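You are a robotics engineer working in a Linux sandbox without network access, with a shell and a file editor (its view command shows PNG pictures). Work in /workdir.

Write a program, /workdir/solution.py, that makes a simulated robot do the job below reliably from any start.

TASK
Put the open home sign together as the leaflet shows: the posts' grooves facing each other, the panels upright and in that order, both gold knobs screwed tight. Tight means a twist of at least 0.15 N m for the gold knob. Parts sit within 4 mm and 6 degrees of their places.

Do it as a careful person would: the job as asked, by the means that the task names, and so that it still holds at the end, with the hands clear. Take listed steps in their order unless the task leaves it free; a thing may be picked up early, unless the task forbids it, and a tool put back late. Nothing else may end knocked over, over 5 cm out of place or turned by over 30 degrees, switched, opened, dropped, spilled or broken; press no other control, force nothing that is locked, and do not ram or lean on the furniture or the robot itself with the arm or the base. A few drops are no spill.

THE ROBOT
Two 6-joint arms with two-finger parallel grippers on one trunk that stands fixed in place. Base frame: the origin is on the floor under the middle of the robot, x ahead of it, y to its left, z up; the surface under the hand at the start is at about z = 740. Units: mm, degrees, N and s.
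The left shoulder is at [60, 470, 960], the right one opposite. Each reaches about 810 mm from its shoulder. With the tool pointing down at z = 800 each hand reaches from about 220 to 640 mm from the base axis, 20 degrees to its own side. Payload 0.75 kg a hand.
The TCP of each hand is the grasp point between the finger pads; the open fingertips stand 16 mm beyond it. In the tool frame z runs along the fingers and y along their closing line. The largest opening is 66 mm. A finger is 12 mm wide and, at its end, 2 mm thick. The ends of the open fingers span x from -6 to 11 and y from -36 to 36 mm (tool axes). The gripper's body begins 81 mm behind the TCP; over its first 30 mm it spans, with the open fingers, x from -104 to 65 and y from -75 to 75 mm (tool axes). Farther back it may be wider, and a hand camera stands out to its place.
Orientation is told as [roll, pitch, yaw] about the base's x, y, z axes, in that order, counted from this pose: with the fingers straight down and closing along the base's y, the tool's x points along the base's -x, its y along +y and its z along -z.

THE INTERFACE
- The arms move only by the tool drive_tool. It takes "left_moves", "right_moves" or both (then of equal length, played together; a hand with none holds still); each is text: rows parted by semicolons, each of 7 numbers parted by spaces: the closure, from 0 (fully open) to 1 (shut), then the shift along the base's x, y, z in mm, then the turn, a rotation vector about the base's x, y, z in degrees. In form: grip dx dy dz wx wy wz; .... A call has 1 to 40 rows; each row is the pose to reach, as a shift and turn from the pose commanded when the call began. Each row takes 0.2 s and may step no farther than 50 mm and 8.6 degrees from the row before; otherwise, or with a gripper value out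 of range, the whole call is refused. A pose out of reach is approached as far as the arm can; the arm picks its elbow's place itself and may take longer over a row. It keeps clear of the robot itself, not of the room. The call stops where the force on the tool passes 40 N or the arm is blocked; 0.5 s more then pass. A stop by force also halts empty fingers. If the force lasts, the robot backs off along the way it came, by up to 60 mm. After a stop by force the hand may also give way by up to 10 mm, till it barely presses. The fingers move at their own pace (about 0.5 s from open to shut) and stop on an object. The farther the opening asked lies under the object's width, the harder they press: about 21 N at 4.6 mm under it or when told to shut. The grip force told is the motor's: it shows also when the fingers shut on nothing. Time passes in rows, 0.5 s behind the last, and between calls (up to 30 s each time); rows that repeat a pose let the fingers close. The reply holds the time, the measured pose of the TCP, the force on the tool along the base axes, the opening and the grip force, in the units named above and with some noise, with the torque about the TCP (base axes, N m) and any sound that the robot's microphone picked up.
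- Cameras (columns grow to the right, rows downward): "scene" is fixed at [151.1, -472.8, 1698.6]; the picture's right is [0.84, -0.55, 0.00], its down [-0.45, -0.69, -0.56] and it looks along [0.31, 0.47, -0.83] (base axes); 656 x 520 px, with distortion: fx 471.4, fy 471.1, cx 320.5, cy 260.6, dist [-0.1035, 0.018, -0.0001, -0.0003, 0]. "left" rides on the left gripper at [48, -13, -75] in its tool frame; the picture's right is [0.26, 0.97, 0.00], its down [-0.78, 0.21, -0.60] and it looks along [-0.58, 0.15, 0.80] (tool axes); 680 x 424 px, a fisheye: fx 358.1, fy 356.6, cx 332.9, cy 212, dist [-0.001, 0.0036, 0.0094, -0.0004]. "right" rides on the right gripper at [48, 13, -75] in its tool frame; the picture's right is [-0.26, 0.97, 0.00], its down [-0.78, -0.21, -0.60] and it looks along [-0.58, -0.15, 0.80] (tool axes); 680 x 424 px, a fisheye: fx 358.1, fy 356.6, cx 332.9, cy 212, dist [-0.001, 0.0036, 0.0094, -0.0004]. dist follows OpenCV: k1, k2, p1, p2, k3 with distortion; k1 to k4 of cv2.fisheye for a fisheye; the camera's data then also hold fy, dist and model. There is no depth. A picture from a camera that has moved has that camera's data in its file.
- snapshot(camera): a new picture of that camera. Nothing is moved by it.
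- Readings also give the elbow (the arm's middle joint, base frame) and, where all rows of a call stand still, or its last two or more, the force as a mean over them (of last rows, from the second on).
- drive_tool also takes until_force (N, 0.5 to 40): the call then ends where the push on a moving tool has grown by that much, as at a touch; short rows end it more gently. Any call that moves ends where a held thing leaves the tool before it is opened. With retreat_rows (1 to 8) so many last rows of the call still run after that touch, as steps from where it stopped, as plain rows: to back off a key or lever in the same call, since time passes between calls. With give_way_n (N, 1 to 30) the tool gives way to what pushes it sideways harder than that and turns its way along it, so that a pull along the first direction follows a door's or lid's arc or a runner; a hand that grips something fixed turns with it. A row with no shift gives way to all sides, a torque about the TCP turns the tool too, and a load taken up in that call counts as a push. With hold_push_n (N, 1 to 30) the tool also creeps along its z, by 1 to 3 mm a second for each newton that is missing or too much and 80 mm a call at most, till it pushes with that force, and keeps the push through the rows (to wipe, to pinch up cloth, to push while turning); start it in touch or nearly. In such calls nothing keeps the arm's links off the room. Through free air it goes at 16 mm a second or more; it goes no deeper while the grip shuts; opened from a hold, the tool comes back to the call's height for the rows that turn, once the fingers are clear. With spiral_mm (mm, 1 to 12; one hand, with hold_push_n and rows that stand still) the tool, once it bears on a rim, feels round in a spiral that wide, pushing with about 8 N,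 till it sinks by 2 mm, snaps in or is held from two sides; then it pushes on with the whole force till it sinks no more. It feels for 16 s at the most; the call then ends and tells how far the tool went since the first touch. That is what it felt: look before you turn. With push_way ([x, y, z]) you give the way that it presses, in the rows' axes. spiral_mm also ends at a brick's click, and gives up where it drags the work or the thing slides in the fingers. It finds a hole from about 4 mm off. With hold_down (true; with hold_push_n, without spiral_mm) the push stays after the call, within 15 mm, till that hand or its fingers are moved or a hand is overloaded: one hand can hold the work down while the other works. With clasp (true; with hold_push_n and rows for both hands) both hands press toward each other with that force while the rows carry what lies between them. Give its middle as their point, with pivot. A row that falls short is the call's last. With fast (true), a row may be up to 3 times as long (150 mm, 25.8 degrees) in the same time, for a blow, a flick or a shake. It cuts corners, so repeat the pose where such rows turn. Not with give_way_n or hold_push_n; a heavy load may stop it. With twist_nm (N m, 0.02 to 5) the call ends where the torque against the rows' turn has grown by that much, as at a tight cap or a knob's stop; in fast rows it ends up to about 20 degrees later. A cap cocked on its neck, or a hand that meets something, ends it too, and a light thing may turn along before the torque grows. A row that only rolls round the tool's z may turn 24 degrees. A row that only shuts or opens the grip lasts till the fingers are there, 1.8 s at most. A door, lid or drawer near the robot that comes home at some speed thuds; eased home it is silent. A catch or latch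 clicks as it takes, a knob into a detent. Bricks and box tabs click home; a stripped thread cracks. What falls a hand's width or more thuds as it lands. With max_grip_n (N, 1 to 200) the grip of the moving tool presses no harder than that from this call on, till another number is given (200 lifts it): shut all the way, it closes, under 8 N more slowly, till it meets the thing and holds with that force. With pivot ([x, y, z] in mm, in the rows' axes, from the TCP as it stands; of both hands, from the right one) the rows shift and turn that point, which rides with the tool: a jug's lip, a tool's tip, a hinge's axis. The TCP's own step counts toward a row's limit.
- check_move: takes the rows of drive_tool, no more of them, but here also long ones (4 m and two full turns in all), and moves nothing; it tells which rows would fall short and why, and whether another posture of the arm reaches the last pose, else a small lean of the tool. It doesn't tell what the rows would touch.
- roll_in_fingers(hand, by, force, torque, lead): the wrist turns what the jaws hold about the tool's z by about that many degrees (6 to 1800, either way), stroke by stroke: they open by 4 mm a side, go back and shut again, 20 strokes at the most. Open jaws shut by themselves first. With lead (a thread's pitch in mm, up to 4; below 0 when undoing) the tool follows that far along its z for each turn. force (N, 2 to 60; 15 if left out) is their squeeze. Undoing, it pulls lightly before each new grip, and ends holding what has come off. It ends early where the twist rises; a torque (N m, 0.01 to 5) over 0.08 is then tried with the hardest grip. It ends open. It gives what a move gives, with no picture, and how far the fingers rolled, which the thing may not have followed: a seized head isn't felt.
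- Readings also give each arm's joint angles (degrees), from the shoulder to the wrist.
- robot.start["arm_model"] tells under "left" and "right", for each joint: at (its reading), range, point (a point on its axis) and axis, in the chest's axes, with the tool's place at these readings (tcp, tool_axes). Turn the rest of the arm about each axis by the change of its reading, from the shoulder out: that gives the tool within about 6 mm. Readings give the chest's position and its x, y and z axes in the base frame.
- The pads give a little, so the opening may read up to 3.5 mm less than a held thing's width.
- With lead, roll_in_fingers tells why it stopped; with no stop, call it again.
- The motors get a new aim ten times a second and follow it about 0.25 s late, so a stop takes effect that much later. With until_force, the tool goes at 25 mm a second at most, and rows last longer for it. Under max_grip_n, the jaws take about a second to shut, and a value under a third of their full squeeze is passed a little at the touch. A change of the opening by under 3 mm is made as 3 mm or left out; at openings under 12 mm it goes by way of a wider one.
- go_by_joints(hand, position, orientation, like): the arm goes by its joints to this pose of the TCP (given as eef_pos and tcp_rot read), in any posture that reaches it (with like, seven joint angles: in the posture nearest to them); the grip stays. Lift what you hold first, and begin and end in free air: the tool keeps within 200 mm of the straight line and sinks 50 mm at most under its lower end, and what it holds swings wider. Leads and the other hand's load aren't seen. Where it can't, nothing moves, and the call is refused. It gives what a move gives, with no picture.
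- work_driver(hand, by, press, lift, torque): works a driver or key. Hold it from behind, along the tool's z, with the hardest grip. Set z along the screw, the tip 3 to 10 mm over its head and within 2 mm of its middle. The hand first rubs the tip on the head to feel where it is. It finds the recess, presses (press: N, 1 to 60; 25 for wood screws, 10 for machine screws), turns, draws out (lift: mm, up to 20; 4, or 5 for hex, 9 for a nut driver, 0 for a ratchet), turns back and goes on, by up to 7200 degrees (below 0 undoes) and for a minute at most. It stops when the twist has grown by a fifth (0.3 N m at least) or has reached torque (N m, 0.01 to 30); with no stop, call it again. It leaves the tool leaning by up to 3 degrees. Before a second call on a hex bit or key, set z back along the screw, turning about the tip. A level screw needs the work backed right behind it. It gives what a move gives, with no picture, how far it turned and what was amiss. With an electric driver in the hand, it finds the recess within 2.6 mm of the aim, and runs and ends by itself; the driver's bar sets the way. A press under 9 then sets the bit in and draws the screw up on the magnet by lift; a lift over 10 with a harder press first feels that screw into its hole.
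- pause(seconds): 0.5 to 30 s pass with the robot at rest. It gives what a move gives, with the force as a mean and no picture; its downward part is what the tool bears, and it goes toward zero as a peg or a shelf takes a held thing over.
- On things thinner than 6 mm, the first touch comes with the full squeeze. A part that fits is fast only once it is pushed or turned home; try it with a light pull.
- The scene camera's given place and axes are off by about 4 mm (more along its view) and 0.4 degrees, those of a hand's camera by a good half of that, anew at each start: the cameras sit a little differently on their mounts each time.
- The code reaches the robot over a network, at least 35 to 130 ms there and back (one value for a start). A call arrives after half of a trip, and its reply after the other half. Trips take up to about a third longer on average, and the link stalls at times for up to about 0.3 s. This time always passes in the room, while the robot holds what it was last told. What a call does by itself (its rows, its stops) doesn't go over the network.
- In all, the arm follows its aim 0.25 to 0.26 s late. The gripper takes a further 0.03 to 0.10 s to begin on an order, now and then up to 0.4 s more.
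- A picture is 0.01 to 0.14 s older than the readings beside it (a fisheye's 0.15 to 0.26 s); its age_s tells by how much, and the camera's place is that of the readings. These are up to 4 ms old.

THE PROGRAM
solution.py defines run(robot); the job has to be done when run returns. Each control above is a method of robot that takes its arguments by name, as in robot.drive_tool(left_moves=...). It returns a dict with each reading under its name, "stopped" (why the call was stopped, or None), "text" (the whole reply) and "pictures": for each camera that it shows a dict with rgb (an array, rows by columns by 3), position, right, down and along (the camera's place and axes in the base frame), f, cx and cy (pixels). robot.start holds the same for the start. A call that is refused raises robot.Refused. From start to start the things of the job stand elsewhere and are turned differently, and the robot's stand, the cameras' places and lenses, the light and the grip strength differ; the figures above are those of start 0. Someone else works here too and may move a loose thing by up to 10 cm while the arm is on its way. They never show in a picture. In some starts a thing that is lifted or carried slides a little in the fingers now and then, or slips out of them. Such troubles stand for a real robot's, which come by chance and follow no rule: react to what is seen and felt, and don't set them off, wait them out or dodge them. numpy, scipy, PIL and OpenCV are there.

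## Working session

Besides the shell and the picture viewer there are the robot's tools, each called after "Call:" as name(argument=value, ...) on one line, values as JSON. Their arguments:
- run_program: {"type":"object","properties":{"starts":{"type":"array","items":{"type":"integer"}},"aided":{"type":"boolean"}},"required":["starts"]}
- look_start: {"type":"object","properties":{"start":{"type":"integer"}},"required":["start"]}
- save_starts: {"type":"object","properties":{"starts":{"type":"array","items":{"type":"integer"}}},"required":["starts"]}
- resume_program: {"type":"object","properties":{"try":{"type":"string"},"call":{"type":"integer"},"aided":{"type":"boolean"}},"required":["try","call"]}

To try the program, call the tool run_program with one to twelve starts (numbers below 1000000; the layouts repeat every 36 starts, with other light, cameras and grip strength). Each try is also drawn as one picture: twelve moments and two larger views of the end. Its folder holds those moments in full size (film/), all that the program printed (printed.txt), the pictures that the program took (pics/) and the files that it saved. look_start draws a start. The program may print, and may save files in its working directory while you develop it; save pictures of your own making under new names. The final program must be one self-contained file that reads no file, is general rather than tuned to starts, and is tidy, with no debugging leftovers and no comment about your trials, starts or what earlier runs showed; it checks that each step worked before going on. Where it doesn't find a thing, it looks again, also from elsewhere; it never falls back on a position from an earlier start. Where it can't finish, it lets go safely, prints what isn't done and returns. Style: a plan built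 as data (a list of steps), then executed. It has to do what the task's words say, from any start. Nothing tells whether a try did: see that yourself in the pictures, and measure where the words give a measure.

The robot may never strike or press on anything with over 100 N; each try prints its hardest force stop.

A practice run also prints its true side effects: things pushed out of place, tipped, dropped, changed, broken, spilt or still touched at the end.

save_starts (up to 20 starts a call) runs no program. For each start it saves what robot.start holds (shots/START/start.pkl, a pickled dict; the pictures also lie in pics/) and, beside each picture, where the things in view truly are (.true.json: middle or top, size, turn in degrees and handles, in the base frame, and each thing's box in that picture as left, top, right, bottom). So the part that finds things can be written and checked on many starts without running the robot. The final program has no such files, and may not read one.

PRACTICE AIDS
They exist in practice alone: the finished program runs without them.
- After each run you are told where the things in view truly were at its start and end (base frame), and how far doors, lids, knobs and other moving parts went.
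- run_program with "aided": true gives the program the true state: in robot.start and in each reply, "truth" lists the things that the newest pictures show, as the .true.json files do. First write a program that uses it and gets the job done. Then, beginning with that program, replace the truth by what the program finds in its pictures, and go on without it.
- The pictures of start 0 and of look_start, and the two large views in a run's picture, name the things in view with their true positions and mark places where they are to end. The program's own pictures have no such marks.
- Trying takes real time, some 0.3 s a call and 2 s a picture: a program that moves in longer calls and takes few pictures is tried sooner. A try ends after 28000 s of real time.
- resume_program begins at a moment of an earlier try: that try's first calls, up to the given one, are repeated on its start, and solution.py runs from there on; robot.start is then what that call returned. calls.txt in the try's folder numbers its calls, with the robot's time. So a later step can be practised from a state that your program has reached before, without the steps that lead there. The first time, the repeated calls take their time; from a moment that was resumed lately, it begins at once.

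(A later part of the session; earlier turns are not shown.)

View /workdir/view/a0.png

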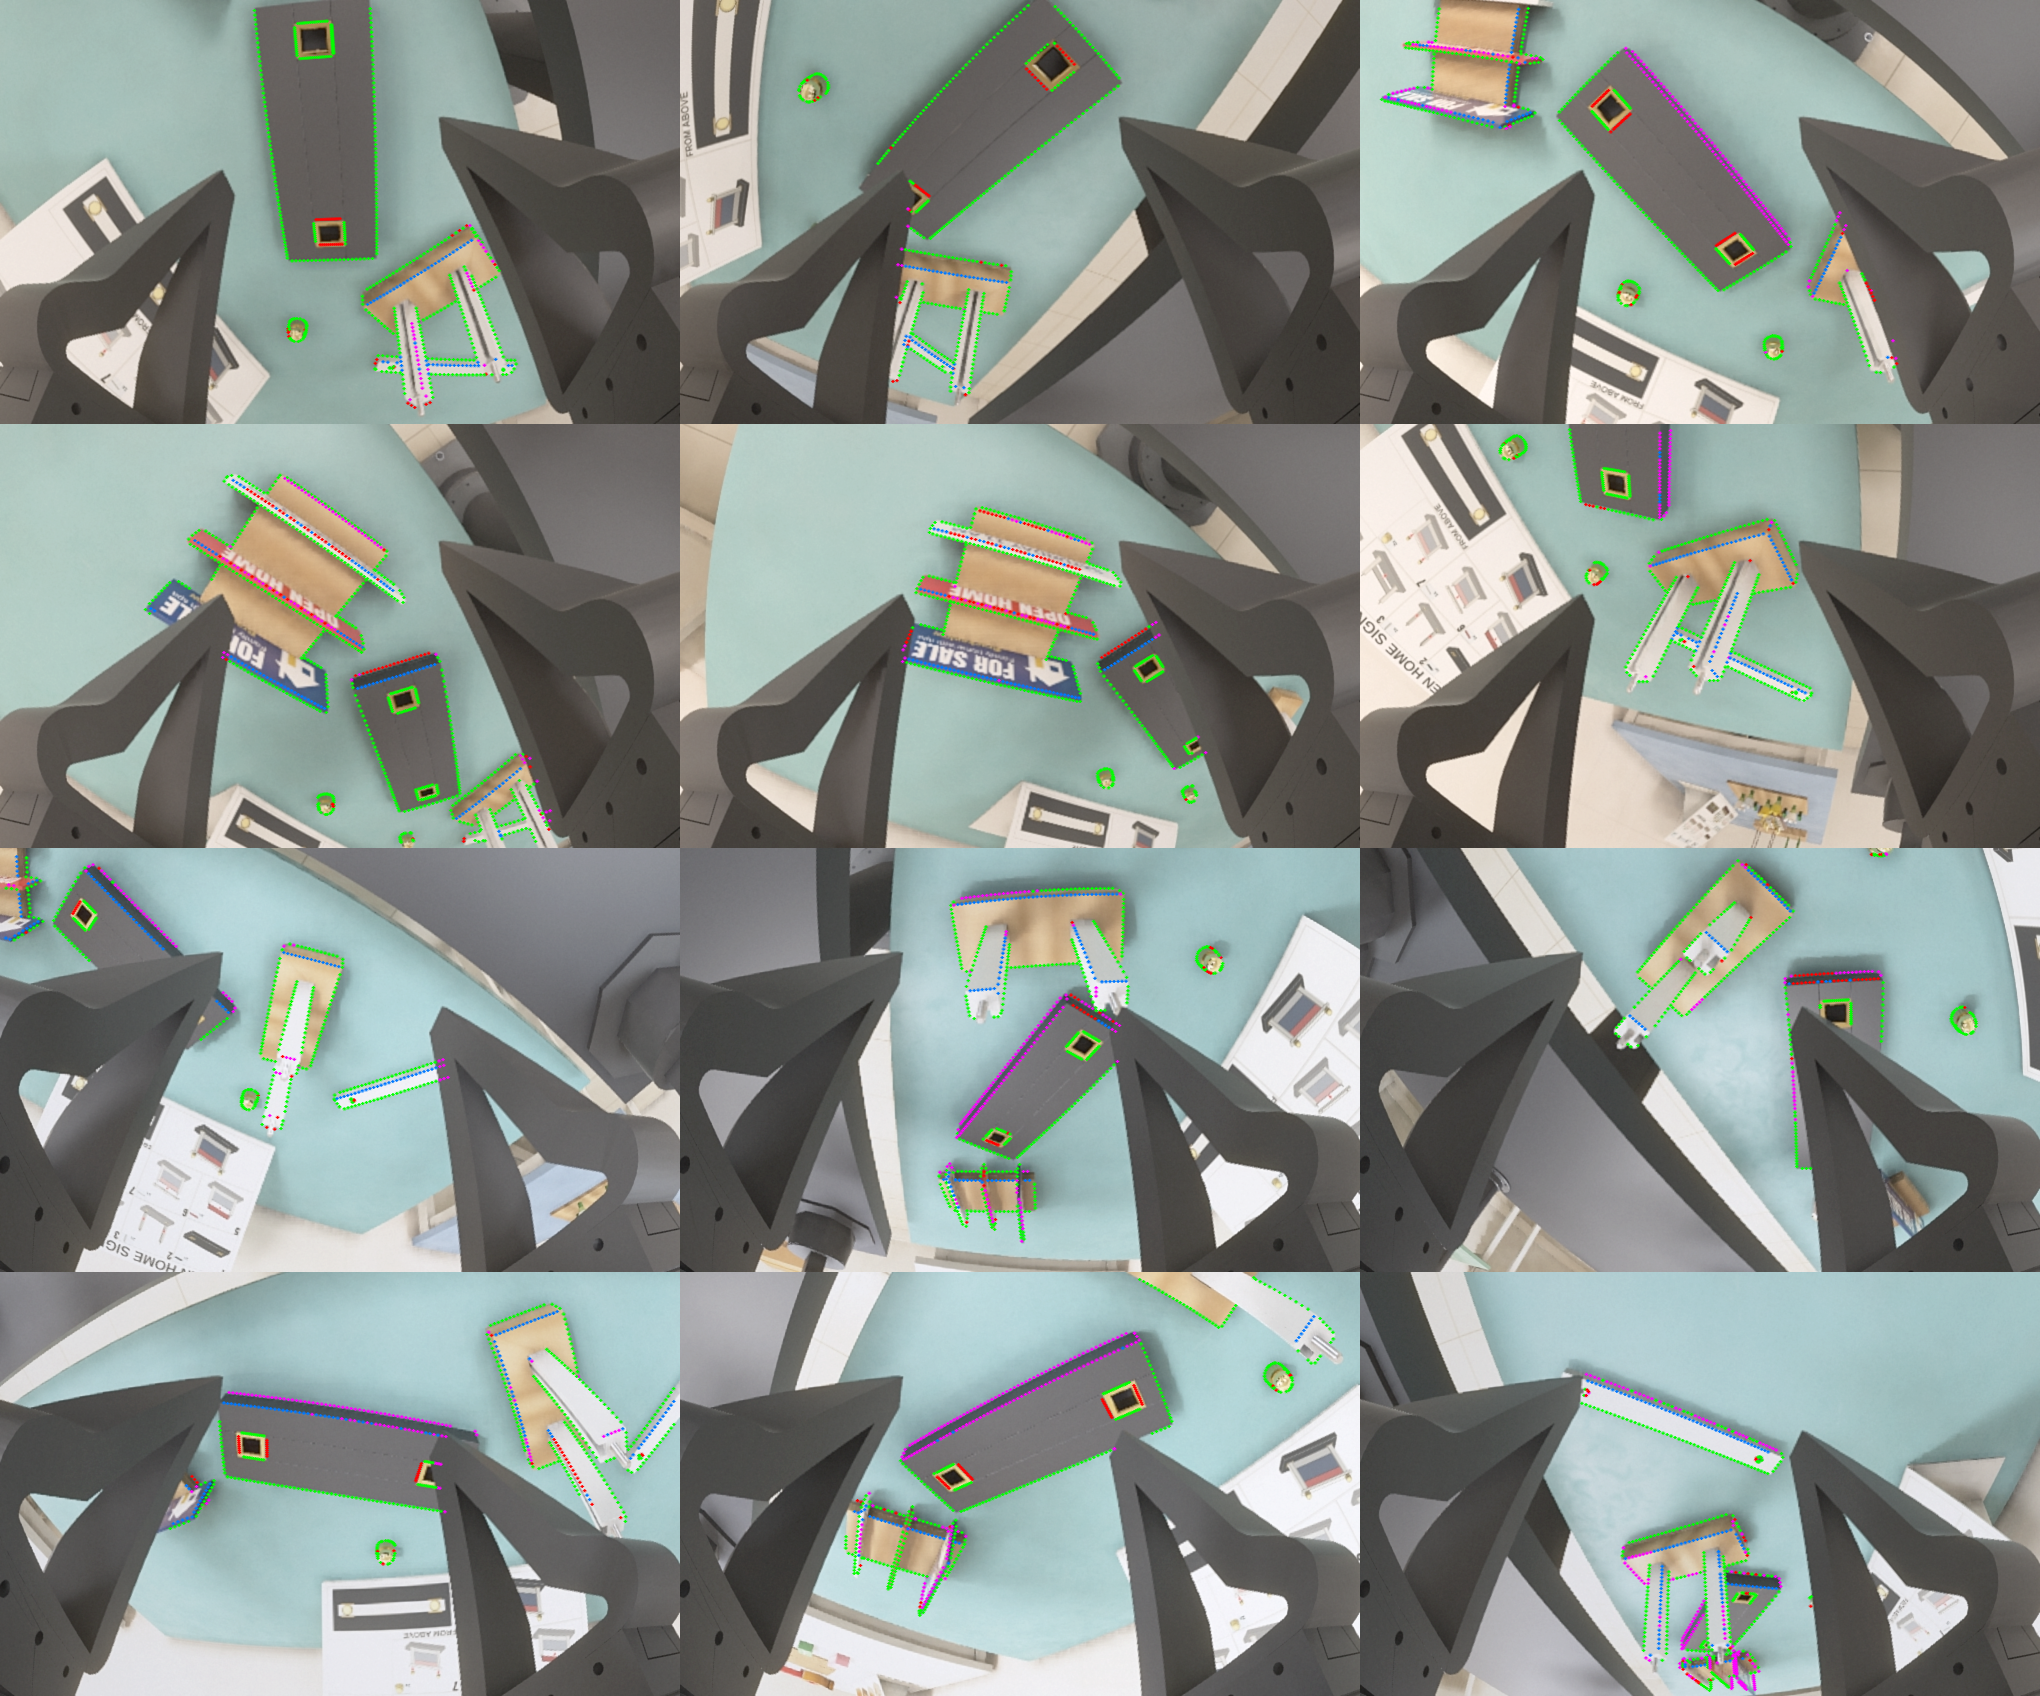

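```bash
cd /workdir; ls; ls dev src runs; wc -l src/* dev/*.py; cat src/a_base.py src/b_shapes.py
```

```text
dev
pics
runs
shots
solution.py
src
start0
view
dev:
col.py
common.py
exp2.py
explib.py
fit7.pkl
geo.py
hand.py
kin.py
lib.py
survey.py
survey2.py
t1.py
top.py

runs:
002_start1
004_start4
005_start31
006_start24
007_start24
008_start24
008_start33
008_start7
009_start11

src:
a_base.py
b_shapes.py
c_kin.py
d_belief.py
e_vision.py
  110 src/a_base.py
  117 src/b_shapes.py
   74 src/c_kin.py
  110 src/d_belief.py
  274 src/e_vision.py
   25 dev/col.py
   17 dev/common.py
   66 dev/exp2.py
   34 dev/explib.py
   21 dev/geo.py
   40 dev/hand.py
   17 dev/kin.py
   16 dev/lib.py
   12 dev/survey.py
    9 dev/survey2.py
   23 dev/t1.py
   16 dev/top.py
  981 total
"""Assembles the open home sign: foot, two posts, three panels, top rail, two knobs.

Units are mm, radians and N. A pose is a 4 x 4 matrix in the base frame. The arms' readings are
off by some degrees, so one filter estimates the parts' poses together with the arms' and the
cameras' errors by fitting models of the parts to the pictures. Every fine move is aimed by it.
"""
import heapq
import itertools
from collections import namedtuple

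import cv2
import numpy as np
from scipy import ndimage
from scipy.spatial import ConvexHull
from scipy.spatial.transform import Rotation

DEG = np.pi / 180
UP = np.array([0.0, 0.0, 1.0])
SIDES = ("left", "right")


class Trouble(Exception):
    """A step did not work out."""


# ---------------------------------------------------------------- poses

def turn(vector):
    return Rotation.from_rotvec(vector).as_matrix()


def turn_vector(matrix):
    return Rotation.from_matrix(matrix).as_rotvec()


def about_y(angle):
    c, s = np.cos(angle), np.sin(angle)
    return np.array([[c, 0.0, s], [0.0, 1.0, 0.0], [-s, 0.0, c]])


def about_z(angle):
    c, s = np.cos(angle), np.sin(angle)
    return np.array([[c, -s, 0.0], [s, c, 0.0], [0.0, 0.0, 1.0]])


def frame(place=(0, 0, 0), axes=None):
    pose = np.eye(4)
    pose[:3, 3] = place
    if axes is not None:
        pose[:3, :3] = axes
    return pose


def flat(x, y, z, yaw=0.0):
    return frame((x, y, z), about_z(yaw))


def inverse(pose):
    return frame(-pose[:3, :3].T @ pose[:3, 3], pose[:3, :3].T)


def carry(pose, points):
    return np.asarray(points, float) @ pose[:3, :3].T + pose[:3, 3]


def shifted(pose, by):
    return frame(by) @ pose


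def raised(pose, height):
    return shifted(pose, UP * height)


def yaw_of(pose):
    return np.arctan2(pose[1, 0], pose[0, 0])


def lean_of(pose):
    return np.arccos(np.clip(pose[2, 2], -1, 1))


def wrap(angle, period=2 * np.pi):
    return (angle + period / 2) % period - period / 2


def gap(start, goal):
    """Shift and turn that lead from one pose to the other, along the base axes."""
    return np.r_[goal[:3, 3] - start[:3, 3], turn_vector(goal[:3, :3] @ start[:3, :3].T)]


def moved(pose, step):
    return frame(pose[:3, 3] + step[:3], turn(step[3:]) @ pose[:3, :3])


def size(vector):
    return float(np.linalg.norm(vector))


def unit(vectors):
    return vectors / (np.linalg.norm(vectors, axis=-1, keepdims=True) + 1e-12)


def adjoint(pose):
    """Maps a small motion in the pose's own axes to a twist about the base's origin."""
    out = np.zeros((6, 6))
    out[:3, :3] = out[3:, 3:] = pose[:3, :3]
    out[:3, 3:] = np.cross(pose[:3, 3], pose[:3, :3].T).T
    return out


# ---------------------------------------------------------------- shapes of the parts

TABLE, WHITE, DARK, WOOD, GOLD, RED, BLUE, BRASS, STEEL, ROBOT = range(10)

TABLE_Z = 740.0
FOOT_SIZE = (270.0, 100.0, 24.0)
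SOCKET_X = 98.0
SOCKET_FLOOR = 6.0
POST_WIDTH, POST_HEIGHT, STUD_TOP = 20.0, 158.0, 175.0
BLOCK_HOLE_Y, BLOCK_FLOOR = 40.0, 6.0
SLOT_FLOOR = 8.0
PANEL_LENGTH, PANEL_THICKNESS = 189.0, 5.0
PANELS = {"white panel": (WHITE, 32.0, -60.0), "blue panel": (BLUE, 68.0, 60.0),
          "red panel": (RED, 36.0, 0.0)}
RAIL_SIZE = (244.0, 26.0, 12.0)
KNOB_RADIUS, KNOB_HEIGHT = 12.5, 29.0


class Solid:
    """A convex piece of a shape, with its faces and the edges that a picture can show."""

    def __init__(self, points, paint, outlined=True):
        self.points = np.array(points, float)
        self.paint = paint
        hull = ConvexHull(self.points)
        self.planes = np.unique(hull.equations.round(5), axis=0)
        self.middle = (self.points.min(0) + self.points.max(0)) / 2
        self.radius = np.linalg.norm(self.points - self.middle, axis=1).max()
        self.edges = []
        for face, others in enumerate(hull.neighbors if outlined else []):
            for other in others[others > face]:
                normals = hull.equations[[face, other], :3]
                if normals[0] @ normals[1] < 0.9999:
                    ends = np.intersect1d(hull.simplices[face], hull.simplices[other])
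                    self.edges.append(np.vstack([self.points[ends], normals]))
        self.edges = np.reshape(self.edges, (-1, 4, 3))

    def hits(self, origin, rays):
        """Distance along each ray to the solid (inf for a miss) and the normal there."""
        depth, normal = np.full(len(rays), np.inf), np.zeros((len(rays), 3))
        to = self.middle - origin
        near = np.flatnonzero(to @ to - (rays @ to) ** 2 < self.radius ** 2)
        slope = rays[near] @ self.planes[:, :3].T + 1e-12
        reach = -(self.planes[:, :3] @ origin + self.planes[:, 3]) / slope
        entries = np.where(slope < 0, reach, -np.inf)
        entry = entries.max(1)
        hit = (entry > 0) & (entry < np.where(slope > 0, reach, np.inf).min(1))
        depth[near[hit]] = entry[hit]
        normal[near[hit]] = self.planes[entries[hit].argmax(1), :3]
        return depth, normal


def box(xs, ys, zs, paint, outlined=True):
    return Solid(list(itertools.product(xs, ys, zs)), paint, outlined)


def slab(length, width, height, paint):
    return box((-length / 2, length / 2), (-width / 2, width / 2), (0, height), paint)


def lathe(profile, paint, x=0.0, sides=20, outlined=True):
    """A round solid from (radius, height) pairs."""
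    angles = np.arange(sides) * 2 * np.pi / sides
    return Solid([(x + r * np.cos(a), r * np.sin(a), z) for r, z in profile for a in angles],
                 paint, outlined)


def foot_shape():
    top = FOOT_SIZE[2]
    solids = [slab(*FOOT_SIZE, DARK)]
    for x in (-SOCKET_X, SOCKET_X):
        solids.append(box((x - 16, x + 16), (-16, 16), (top - 1, top + 0.05), GOLD))
        solids.append(box((x - 11, x + 11), (-11, 11), (top - 1, top + 0.1), DARK, False))
    return solids


def post_shape():
    return [slab(POST_WIDTH, POST_WIDTH, POST_HEIGHT, WHITE),
            box((9, 10.05), (-3.5, 3.5), (0, POST_HEIGHT + 0.05), STEEL, False),
            lathe([(3, POST_HEIGHT), (3, STUD_TOP)], STEEL, sides=10, outlined=False)]


def rail_shape():
    top = RAIL_SIZE[2]
    holes = [lathe([(3.6, top - 1), (3.6, top + 0.05)], STEEL, x, 12) for x in (-SOCKET_X, SOCKET_X)]
    return [slab(*RAIL_SIZE, WHITE)] + holes


def knob_shape():
    ball = [(11.5 * np.cos(a), KNOB_HEIGHT - 11.5 + 11.5 * np.sin(a)) for a in np.arange(-30, 90, 19) * DEG]
    return [lathe([(KNOB_RADIUS, 0), (KNOB_RADIUS, 13)], BRASS), lathe(ball, BRASS)]


SHAPES = {
    "foot": foot_shape(),
    "post": post_shape(),
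    "rail": rail_shape(),
    "knob": knob_shape(),
    "block": [slab(70, 160, 28, WOOD)],
    "stand": [slab(120, 170, 19, WOOD)],
    **{name: [slab(PANEL_LENGTH, PANEL_THICKNESS, height, paint)]
       for name, (paint, height, _) in PANELS.items()},
}

FINGER = [
    [(11, 0, 15), (11, 1.2, 15), (2, 0, 14), (2, 1.2, 14), (22, 5.5, -41), (22, 22, -37),
     (-25, 5.5, -45), (-25, 22, -45), (17, 16, -16), (-14, 16, -20)],
    [(x, y, z) for x, z in [(22, -40), (28, -44), (30, -51), (28, -58), (22, -62), (21, -85),
                            (-22, -85), (-30, -52), (-25, -42)] for y in (6.5, 26.5)],
]
FINGERS = {sign: [Solid(np.multiply(part, (1, sign, 1)), ROBOT, False) for part in FINGER] for sign in (1, -1)}
HAND_BODY = [box((-24, 24), (-77, 77), (-104, -78), ROBOT, False),
             box((-42, 30), (-34, 34), (-235, -100), ROBOT, False),
             box((-108, -40), (-28, 28), (-142, -98), ROBOT, False),
             box((24, 65), (-26, 26), (-100, -72), ROBOT, False)]
```

```bash
cd /workdir; cat src/c_kin.py src/d_belief.py src/e_vision.py
```

```text
# ---------------------------------------------------------------- arm geometry

TOOL_DOWN = np.diag([-1.0, 1.0, -1.0])


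def pose_from_reading(reply, side):
    axes = Rotation.from_euler("xyz", reply[side + "_tcp_rot"], degrees=True).as_matrix()
    return frame(reply[side + "_eef_pos"], axes @ TOOL_DOWN)


class Linkage:
    """Kinematics of one arm: heading, shoulder, elbow, forearm roll, wrist pitch, tool roll."""

    LOW = np.array([-170, -95, 16, -150, 8, -171]) * DEG
    HIGH = np.array([170, 68, 165, 150, 122, 171]) * DEG

    def __init__(self, start, side):
        model = start["arm_model"][side]
        shoulder, elbow, wrist = (np.array(model["point"][k]) for k in (1, 3, 5))
        self.shoulder = shoulder + start["chest position"]
        self.upper, self.fore = size(elbow - shoulder), size(wrist - elbow)
        self.hand = size(model["tcp"] - wrist)
        self.bend = np.arccos((elbow - shoulder)[2] / self.upper) - abs(model["at"][1]) * DEG * np.sign(model["at"][1])
        if size((elbow - shoulder)[:2] - (wrist - shoulder)[:2]) > size((wrist - shoulder)[:2]):
            self.bend = -np.arccos((elbow - shoulder)[2] / self.upper) - model["at"][1] * DEG

    def chain(self, q):
        """The tool's pose, with a point on each joint's axis and these axes."""
        heading = about_z(q[0])
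        forearm = heading @ about_y(q[1] + q[2])
        rolled = forearm @ about_z(q[3])
        axes = rolled @ about_y(q[4]) @ about_z(q[5])
        elbow = self.shoulder + heading @ about_y(q[1] + self.bend)[:, 2] * self.upper
        wrist = elbow + forearm[:, 2] * self.fore
        points = np.array([self.shoulder, self.shoulder, elbow, wrist, wrist, wrist])
        lines = np.array([UP, heading[:, 1], heading[:, 1], forearm[:, 2], rolled[:, 1], axes[:, 2]])
        return frame(wrist + axes[:, 2] * self.hand, axes), points, lines

    def pose(self, q):
        return self.chain(q)[0]

    def jacobian(self, q, point=None):
        """Shift of a point (the TCP if none is given) and turn of the tool for each joint."""
        pose, points, lines = self.chain(q)
        point = pose[:3, 3] if point is None else point
        return np.vstack([np.cross(lines, point - points).T, lines.T])

    def span(self, pose):
        """Distance from the shoulder to the wrist."""
        return size(pose[:3, 3] - pose[:3, 2] * self.hand - self.shoulder)

    def joints(self, pose):
        wrist = pose[:3, 3] - pose[:3, 2] * self.hand - self.shoulder
        cosine = (wrist @ wrist - self.upper ** 2 - self.fore ** 2) / (2 * self.upper * self.fore)
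        elbow = np.arccos(np.clip(cosine, -1, 1))
        heading = np.arctan2(wrist[1], wrist[0])
        upper = np.arctan2(size(wrist[:2]), wrist[2]) - np.arctan2(
            self.fore * np.sin(elbow), self.upper + self.fore * np.cos(elbow))
        rest = (about_z(heading) @ about_y(upper + elbow)).T @ pose[:3, :3]
        return np.array([heading, upper - self.bend, elbow + self.bend, np.arctan2(rest[1, 2], rest[0, 2]),
                         np.arccos(np.clip(rest[2, 2], -1, 1)), np.arctan2(rest[2, 1], -rest[2, 0])])

    def sag(self, q):
        """Torque on each joint (N m) from the weight of the forearm and the hand."""
        pose, points, lines = self.chain(q)
        weights = [((points[1] + points[2]) / 2, 8.0, 2), ((points[2] + points[3]) / 2, 9.0, 3),
                   (carry(pose, (-8, 0, -120)), 8.0, 6)]
        torque = np.zeros(6)
        for place, weight, joints in weights:
            moment = np.cross(place - points[:joints], -UP * weight) / 1000
            torque[:joints] += (moment * lines[:joints]).sum(1)
        return torque


# ---------------------------------------------------------------- what is believed about the scene

class Belief:
    """The joint covariance of all estimated poses and errors."""

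    def __init__(self):
        self.cov = np.zeros((0, 0))
        self.nodes = []

    def add(self, node, spread):
        n = len(self.cov)
        self.cov = np.pad(self.cov, (0, len(spread)))
        self.cov[n:, n:] = np.diag(np.square(spread))
        self.nodes.append(node)
        return slice(n, n + len(spread))

    def widen(self, part, spread):
        self.cov[part, part] += np.diag(np.square(spread))

    def forget(self, part, spread):
        self.cov[part, :] = 0
        self.cov[:, part] = 0
        self.widen(part, spread)

    def root(self):
        """A matrix whose product with its transpose is the covariance."""
        scale = np.sqrt(np.maximum(np.diag(self.cov), 0)) + 1e-9
        values, vectors = np.linalg.eigh(self.cov / np.outer(scale, scale))
        keep = values > 1e-9
        return scale[:, None] * vectors[:, keep] * np.sqrt(values[keep])

    def values(self):
        return [node.value.copy() for node in self.nodes]

    def restore(self, values, change=None):
        for node, value in zip(self.nodes, values):
            node.value = value.copy()
            if change is not None:
                node.absorb(change[node.part])


class Node:
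    """A frame whose pose in its parent's frame is estimated."""

    def __init__(self, belief, parent, value, spread):
        self.belief, self.parent, self.value = belief, parent, value
        self.part = belief.add(self, spread)

    @property
    def pose(self):
        return self.value if self.parent is None else self.parent.pose @ self.value

    @property
    def place(self):
        return self.pose[:3, 3]

    def twists(self):
        """How the frame moves with each estimated quantity."""
        out = np.zeros((6, len(self.belief.cov))) if self.parent is None else self.parent.twists()
        out[:, self.part] += adjoint(self.pose)
        return out

    def absorb(self, change):
        self.value = self.value @ frame(change[:3], turn(change[3:]))

    def hang_on(self, parent):
        """Lets the frame ride with another one from now on, where it is."""
        pose, twists = self.pose, self.twists()
        if parent is not None:
            twists = twists - parent.twists()
        change = np.eye(len(self.belief.cov))
        change[self.part] = np.linalg.solve(adjoint(pose), twists)
        self.belief.cov = change @ self.belief.cov @ change.T
        self.parent, self.value = parent, pose if parent is None else inverse(parent.pose) @ pose

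    def put(self, parent, value, spread):
        self.parent, self.value = parent, value
        self.belief.forget(self.part, spread)

    def loosen(self, spread):
        self.belief.widen(self.part, spread)

    def doubt(self, other, point=(0, 0, 0)):
        """Standard deviations of a point's place and of the turn against another frame, in own axes."""
        rows = np.linalg.solve(adjoint(self.pose @ frame(point)), self.twists() - other.twists())
        return np.sqrt(np.maximum(np.diag(rows @ self.belief.cov @ rows.T), 0))

    def expect(self, pose, spread, other=None):
        """Takes in that the frame lies at this pose in the other one, as far as spread is finite."""
        twists = self.twists() - (0 if other is None else other.twists())
        miss = inverse(self.pose) @ (pose if other is None else other.pose @ pose)
        known = np.isfinite(spread)
        rows = np.linalg.solve(adjoint(self.pose), twists)[known]
        cov = self.belief.cov
        gain = cov @ rows.T @ np.linalg.inv(rows @ cov @ rows.T + np.diag(np.square(spread)[known]))
        self.belief.restore(self.belief.values(), gain @ np.r_[miss[:3, 3], turn_vector(miss[:3, :3])][known])
        self.belief.cov = cov - gain @ rows @ cov


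def spread(shift, degrees):
    return np.r_[np.broadcast_to(shift, 3), np.broadcast_to(degrees, 3) * DEG].astype(float)


class Thing(Node):
    def __init__(self, belief, name, kind):
        super().__init__(belief, None, np.eye(4), np.zeros(6))
        self.name, self.kind, self.solids = name, kind, SHAPES[kind]
        self.known = False


# ---------------------------------------------------------------- pictures

# Mean and deviation of log(green / red), log(blue / green) and log(green), counted from the table's.
PAINTS = {
    TABLE: [((0.0, 0.0, -0.05), (0.05, 0.04, 0.3)), ((-0.06, 0.0, -0.55), (0.05, 0.04, 0.3))],
    WHITE: [((-0.245, -0.005, 0.15), (0.045, 0.045, 0.27))],
    DARK: [((-0.235, 0.02, -1.1), (0.055, 0.055, 0.33))],
    WOOD: [((-0.42, -0.29, -0.25), (0.06, 0.07, 0.33))],
    GOLD: [((-0.42, -0.48, -0.15), (0.07, 0.14, 0.35))],
    RED: [((-1.0, -0.02, -0.9), (0.25, 0.08, 0.35))],
    BLUE: [((-0.12, 0.32, -1.0), (0.13, 0.1, 0.35))],
    BRASS: [((-0.17, -0.3, -0.4), (0.1, 0.11, 0.4))],
}
ALIKE = {WOOD: (WOOD, GOLD), GOLD: (GOLD, WOOD, BRASS), BRASS: (BRASS, GOLD, WOOD), STEEL: (DARK,), ROBOT: (DARK,)}
CONTRAST = np.array([[0.33, 0.34, 0.33], [-1.5, 1.5, 0.0], [0.0, -1.2, 1.2]], np.float32)


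def sample(image, spots):
    """Bilinear values at an array of (column, row) spots, 0 outside the picture."""
    points = spots.reshape(-1, 2).astype(np.float32)
    count = len(points)
    points = np.pad(points, ((0, -count % 512 or 512 * (count == 0)), (0, 0))).reshape(-1, 512, 2)
    values = cv2.remap(image, points, None, cv2.INTER_LINEAR)
    return values.reshape((-1,) + image.shape[2:])[:count].reshape(spots.shape[:-1] + image.shape[2:])


class Picture:
    """A picture with its lens, and for each paint how likely each pixel is to show it."""

    def __init__(self, data, camera, table_colour=None):
        self.camera, self.lens = camera, data
        rgb = np.asarray(data["rgb"], np.float32)
        self.size = np.array(rgb.shape[1::-1])
        logs = np.log(cv2.GaussianBlur(rgb, (0, 0), 0.7) + 8)
        tone = np.dstack([logs[..., 1] - logs[..., 0], logs[..., 2] - logs[..., 1], logs[..., 1]])
        teal = (tone[..., 0] > 0.13) & (tone[..., 0] < 0.6) & (np.abs(tone[..., 1]) < 0.16) & (tone[..., 2] > 4.1)
        self.table_colour = np.median(tone[teal], 0) if teal.mean() > 0.02 else table_colour
        if self.table_colour is None:
            self.table_colour = np.array([0.24, 0.0, 5.0], np.float32)
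        tone -= self.table_colour
        odds = np.zeros((len(PAINTS),) + rgb.shape[:2], np.float32)
        for paint, modes in PAINTS.items():
            for mean, deviation in modes:
                distance = np.square((tone - np.float32(mean)) / np.float32(deviation)).sum(2)
                odds[paint] += (1 + distance / 8) ** -5.5 / np.float32(np.prod(deviation) * len(modes))
        self.odds = odds / (odds.sum(0) + 0.3)
        self.contrast = cv2.GaussianBlur(rgb, (0, 0), 0.6) @ CONTRAST.T * np.exp(5 - self.table_colour[2])
        self.maps = {}

    def chance(self, paint, blur=0):
        if (paint, blur) not in self.maps:
            plain = self.odds[list(ALIKE.get(paint, (paint,)))].sum(0)
            self.maps[paint, blur] = cv2.GaussianBlur(plain, (0, 0), blur) if blur else plain
        return self.maps[paint, blur]

    def project(self, points):
        x, y, z = np.moveaxis(carry(inverse(self.camera.pose), points), -1, 0)
        lens, k = self.lens, self.lens["dist"]
        if lens["model"] == "fisheye":
            radius = np.hypot(x, y) + 1e-9
            angle = np.arctan2(radius, z)
            a = np.minimum(angle, 1.3) ** 2
            scale = angle * (1 + a * (k[0] + a * (k[1] + a * (k[2] + a * k[3])))) / radius
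            x, y = x * scale, y * scale
        else:
            x, y = x / np.maximum(z, 1), y / np.maximum(z, 1)
            a = np.minimum(x * x + y * y, 1.5)
            scale = 1 + a * (k[0] + a * (k[1] + a * k[4]))
            x, y = (x * scale + 2 * k[2] * x * y + k[3] * (a + 2 * x * x),
                    y * scale + 2 * k[3] * x * y + k[2] * (a + 2 * y * y))
        return np.stack([lens["f"] * x + lens["cx"], lens["fy"] * y + lens["cy"]], -1)

    def inside(self, spots, border):
        return ((spots > border) & (spots < self.size - 1 - border)).all(-1)

    def slopes(self, points):
        """Spots of the points, and how these move with the points."""
        spots = self.project(points)
        return spots, np.stack([(self.project(points + 0.01 * axis) - spots) / 0.01 for axis in np.eye(3)], -1)


def camera_pose(data):
    axes = np.column_stack([data["right"], data["down"], data["along"]])
    return frame(data["position"], turn(turn_vector(axes)))


def cast(origin, rays, bodies):
    """Distance, paint, normal and owner of the first of the (owner, pose, solids) that each ray meets."""
    depth, normal = np.full(len(rays), np.inf), np.zeros((len(rays), 3))
    paint, owner = np.full(len(rays), TABLE), np.full(len(rays), None)
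    for body, pose, solids in bodies:
        own_origin, own_rays = carry(inverse(pose), origin), rays @ pose[:3, :3]
        for solid in solids:
            reach, facing = solid.hits(own_origin, own_rays)
            nearer = reach < depth
            depth[nearer], paint[nearer], owner[nearer] = reach[nearer], solid.paint, body
            normal[nearer] = facing[nearer] @ pose[:3, :3].T
    return depth, paint, normal, owner


class Outline:
    """Points along the edges of some things that a camera should see, with the paints beside them."""

    SPACING = 4.0

    def __init__(self, picture, things, bodies):
        self.picture, self.things = picture, things
        eye, focal = picture.camera.place, picture.lens["f"]
        found = [self.edge_points(k, n, solid, thing.pose, eye, focal)
                 for k, thing in enumerate(things) for n, solid in enumerate(thing.solids) if len(solid.edges)]
        self.owner, self.own, self.local, self.along, self.outward, self.group = (np.concatenate(a) for a in zip(*found))
        points, along = self.points(), self.directions(self.along)
        rays, distance = unit(points - eye), np.linalg.norm(points - eye, axis=1)
        aside = unit(np.cross(rays, along))
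        aside *= np.where((aside * self.directions(self.outward)).sum(1) < 0, -1, 1)[:, None]
        offsets = np.array([-0.05, -1.6, 1.6, 5.0, -5.0]) / focal
        fans = unit(rays + offsets[:, None, None] * aside)
        depth, paint, normal, _ = (a.reshape((len(offsets), -1) + a.shape[1:])
                                   for a in cast(eye, fans.reshape(-1, 3), bodies))
        crease = (paint[1] == paint[2]) & (paint[1] != BRASS) & ((normal[1] * normal[2]).sum(1) < 0.8)
        keep = picture.inside(picture.project(points), 5) & (np.abs(depth[0] - distance) < 1.2)
        keep &= (paint[1] == self.own) & (paint[0] == self.own) & (crease | (paint[1] != paint[2]))
        keep &= ~((paint == ROBOT) & (depth < distance + 25)).any(0)
        keep &= ~(crease & np.isin(paint[3:], (STEEL, TABLE)).any(0) & (self.own == WHITE))
        keep &= (paint[2] != STEEL) & ~((paint[2] == ROBOT) & (self.own == DARK))
        self.beside, self.crease, self.aside = paint[2], crease, aside
        for name in ("owner", "own", "local", "along", "group", "beside", "crease", "aside"):
            setattr(self, name, getattr(self, name)[keep])

    def edge_points(self, owner, number, solid, pose, eye, focal):
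        eye = carry(inverse(pose), eye)
        start, end, first, second = solid.edges.transpose(1, 0, 2)
        ray = unit((start + end) / 2 - eye)
        facing = np.array([(first * ray).sum(1), (second * ray).sum(1)]) < 0
        sharp = (first * second).sum(1) < 0.5
        shown = (facing[0] != facing[1]) | (sharp & facing[0])
        seen_length = np.linalg.norm(unit(end - eye) - unit(start - eye), axis=1) * focal * shown
        ends = np.cumsum(seen_length)
        spacing = self.SPACING if ends[-1] > 200 else self.SPACING / 2
        marks = np.arange(spacing / 2, ends[-1], spacing)
        k = np.searchsorted(ends, marks)
        share = 1 - (ends[k] - marks) / seen_length[k]
        long_edge = seen_length[k] > 15
        clear = ~long_edge | (np.minimum(share, 1 - share) * seen_length[k] > 2.5)
        k, share, long_edge = k[clear], share[clear], long_edge[clear]
        outward = np.where((facing[0] & facing[1])[:, None], first - second, first + second)
        side = (np.arctan2(outward[k, 1], outward[k, 0]) // (np.pi / 2)).astype(int) + 990
        return (np.full(len(k), owner), np.full(len(k), solid.paint), start[k] + share[:, None] * (end - start)[k],
                unit(end - start)[k], outward[k], (owner * 10 + number) * 1000 + np.where(long_edge, k, side))

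    def poses(self):
        return np.array([thing.pose for thing in self.things])[self.owner]

    def directions(self, local):
        return np.einsum("nij,nj->ni", self.poses()[:, :3, :3], local)

    def points(self):
        return self.directions(self.local) + self.poses()[:, :3, 3]

    def linearise(self):
        """Spots, outward normals, pixels per mm, and the spots' motion with each estimated quantity."""
        points = self.points()
        spots, slopes = self.picture.slopes(points)
        along = unit(np.einsum("nij,nj->ni", slopes, self.directions(self.along)))
        normals = along[:, ::-1] * (1, -1)
        normals *= np.sign(np.einsum("ni,nij,nj->n", normals, slopes, self.aside))[:, None]
        lever = np.concatenate([slopes, np.cross(points[:, None], slopes)], 2)
        camera = self.picture.camera.twists()
        motion = np.zeros((len(points), 2, camera.shape[1]))
        for k, thing in enumerate(self.things):
            motion[self.owner == k] = lever[self.owner == k] @ (thing.twists() - camera)
        return spots, normals, np.linalg.norm(slopes, axis=2).mean(1), motion

    def search(self, root, random):
        """The guess, in units of root, that lays the outline best on the borders of its paints."""
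        spots, normals, _, motion = self.linearise()
        border = np.flatnonzero(~self.crease & (self.own != STEEL))
        border = border[::len(border) // 350 + 1]
        if len(border) < 8:
            return np.zeros(root.shape[1])
        spots, normals, paints = spots[border], normals[border], self.own[border]
        ways, extent, basis = np.linalg.svd((motion[border] @ root).reshape(-1, root.shape[1]), full_matrices=False)
        count = int(np.clip((extent / np.sqrt(len(border)) > 0.5).sum(), 1, 10))
        ways = (ways[:, :count] * extent[:count]).T.reshape(count, -1)
        mean, cov = np.zeros(count), np.eye(count) * 1.5
        for _ in range(8):
            width = np.sqrt(np.trace(ways.T[::7] @ cov @ ways[:, ::7]) / len(ways.T[::7]))
            if width < 0.7:
                break
            blur = 6 if width > 14 else 3 if width > 4 else 1.5
            guesses = np.vstack([mean, random.multivariate_normal(mean, cov, 1500 if width > 8 else 400)])
            there = spots + (guesses @ ways).reshape(len(guesses), -1, 2)
            score = -0.15 * np.square(guesses).sum(1)
            for paint in np.unique(paints):
                mine, chance = paints == paint, self.picture.chance(paint, blur)
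                step = normals[mine] * blur
                inner, outer = there[:, mine] - step, there[:, mine] + step
                score += ((sample(chance, inner) - sample(chance, outer)) * self.picture.inside(outer, 0)).sum(1)
            best = guesses[np.argsort(-score)[:25]]
            mean, cov = best[:8].mean(0), np.cov(best.T).reshape(count, count) * 0.8 + cov * 0.08
        return basis[:count].T @ mean

    def measure(self, spots, normals, width):
        """Offset along the normals of the edge that suits each point best, and how clear it is."""
        reach = np.ceil(min(2.5 * width.max(), 14) + 3)
        steps = np.arange(-reach, reach + 0.1, 0.5)
        lines = spots[:, None] + steps[None, :, None] * normals[:, None]
        along = normals[:, None, ::-1] * (1, -1)
        profile = sum(sample(self.picture.contrast, lines + along * k) for k in (-1.3, 0, 1.3)) / 3
        strength = np.zeros(lines.shape[:2])
        strength[:, 1:-1] = np.linalg.norm(profile[:, 2:] - profile[:, :-2], axis=2)
        suits = np.ones(lines.shape[:2])
        for paint in np.unique(self.own):
            mine = self.own == paint
            chance = sample(self.picture.chance(paint), lines[mine])
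            inner, outer = np.roll(chance, 3, 1), np.roll(chance, -4, 1)
            if paint == STEEL:
                rising = np.gradient(profile[mine, :, 0], axis=1) > 0
                suits[mine] = np.where(rising, 1.0, 0.01)
            else:
                suits[mine] = (0.03 + inner) * (0.08 + np.where(self.crease[mine, None], outer, 1 - outer))
        peak = (strength >= np.roll(strength, 1, 1)) & (strength > np.roll(strength, -1, 1)) & (strength > 2.2)
        peak &= self.picture.inside(lines, 1.5) & (np.abs(steps) < reach - 2)
        clarity = np.minimum(strength / 9, 1) * np.minimum(suits * 2, 1) * peak
        score = clarity * strength ** 0.3 * np.exp(-0.5 * (steps / width[:, None]) ** 2)
        k = np.clip(score.argmax(1), 1, len(steps) - 2)
        rows = np.arange(len(k))
        before, here, after = strength[rows, k - 1], strength[rows, k], strength[rows, k + 1]
        fine = np.clip(0.5 * (before - after) / (before - 2 * here + after - 1e-6), -0.5, 0.5)
        return steps[k] + 0.5 * fine, clarity[rows, k]


Match = namedtuple("Match", "points share")


def match(belief, picture, things, bodies, random):
    """Fits the belief to a picture. Gives the new covariance and how well each thing's outline agrees."""
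    start, root = belief.values(), belief.root()
    outline = Outline(picture, things, bodies())
    if len(outline.own) < 6:
        return belief.cov, {thing: Match(0, 0.0) for thing in things}
    guess = outline.search(root, random)
    information = np.eye(len(guess))
    for round_, limit in enumerate([4.0, 3.0, 2.2, 1.6, 1.2, 1.0, 1.0]):
        belief.restore(start, root @ guess)
        if round_ in (0, 2, 5):
            outline = Outline(picture, things, bodies())
            if len(outline.own) < 6:
                return belief.cov, {thing: Match(0, 0.0) for thing in things}
        spots, normals, scale, motion = outline.linearise()
        rows = np.einsum("ni,nij->nj", normals, motion) @ root
        width = np.minimum(np.sqrt(np.square(rows).sum(1) + 1 + (0.3 * scale) ** 2), limit * (1 + 0.2 * scale))
        offset, clarity = outline.measure(spots, normals, width)
        _, group, members = np.unique(outline.group, return_inverse=True, return_counts=True)
        bias = (0.25 ** 2 + (0.15 * scale) ** 2) * np.where(outline.crease | (outline.own == BRASS), 3, 1)
        weight = clarity / (0.4 ** 2 + members[group] / 2 * bias)
        step = np.zeros(len(guess))
        for _ in range(4):
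            miss = (offset - rows @ step) / width
            trust = weight / (1 + (miss / 0.9) ** 2) ** 2
            information = np.eye(len(guess)) + rows.T @ (rows * trust[:, None])
            step = np.linalg.solve(information, rows.T @ (trust * offset) - guess)
        guess = guess + step
    belief.restore(start, root @ guess)
    outline.miss, outline.clarity = offset - rows @ step, clarity
    picture.outline = outline
    agrees = (np.abs(outline.miss) < 1.0 + 0.35 * scale) & (clarity > 0.25)
    result = {}
    for k, thing in enumerate(things):
        mine = (outline.owner == k) & ~outline.crease
        result[thing] = Match(int(mine.sum()), float(agrees[mine].mean()) if mine.any() else 0.0)
    return root @ np.linalg.solve(information, root.T), result
```

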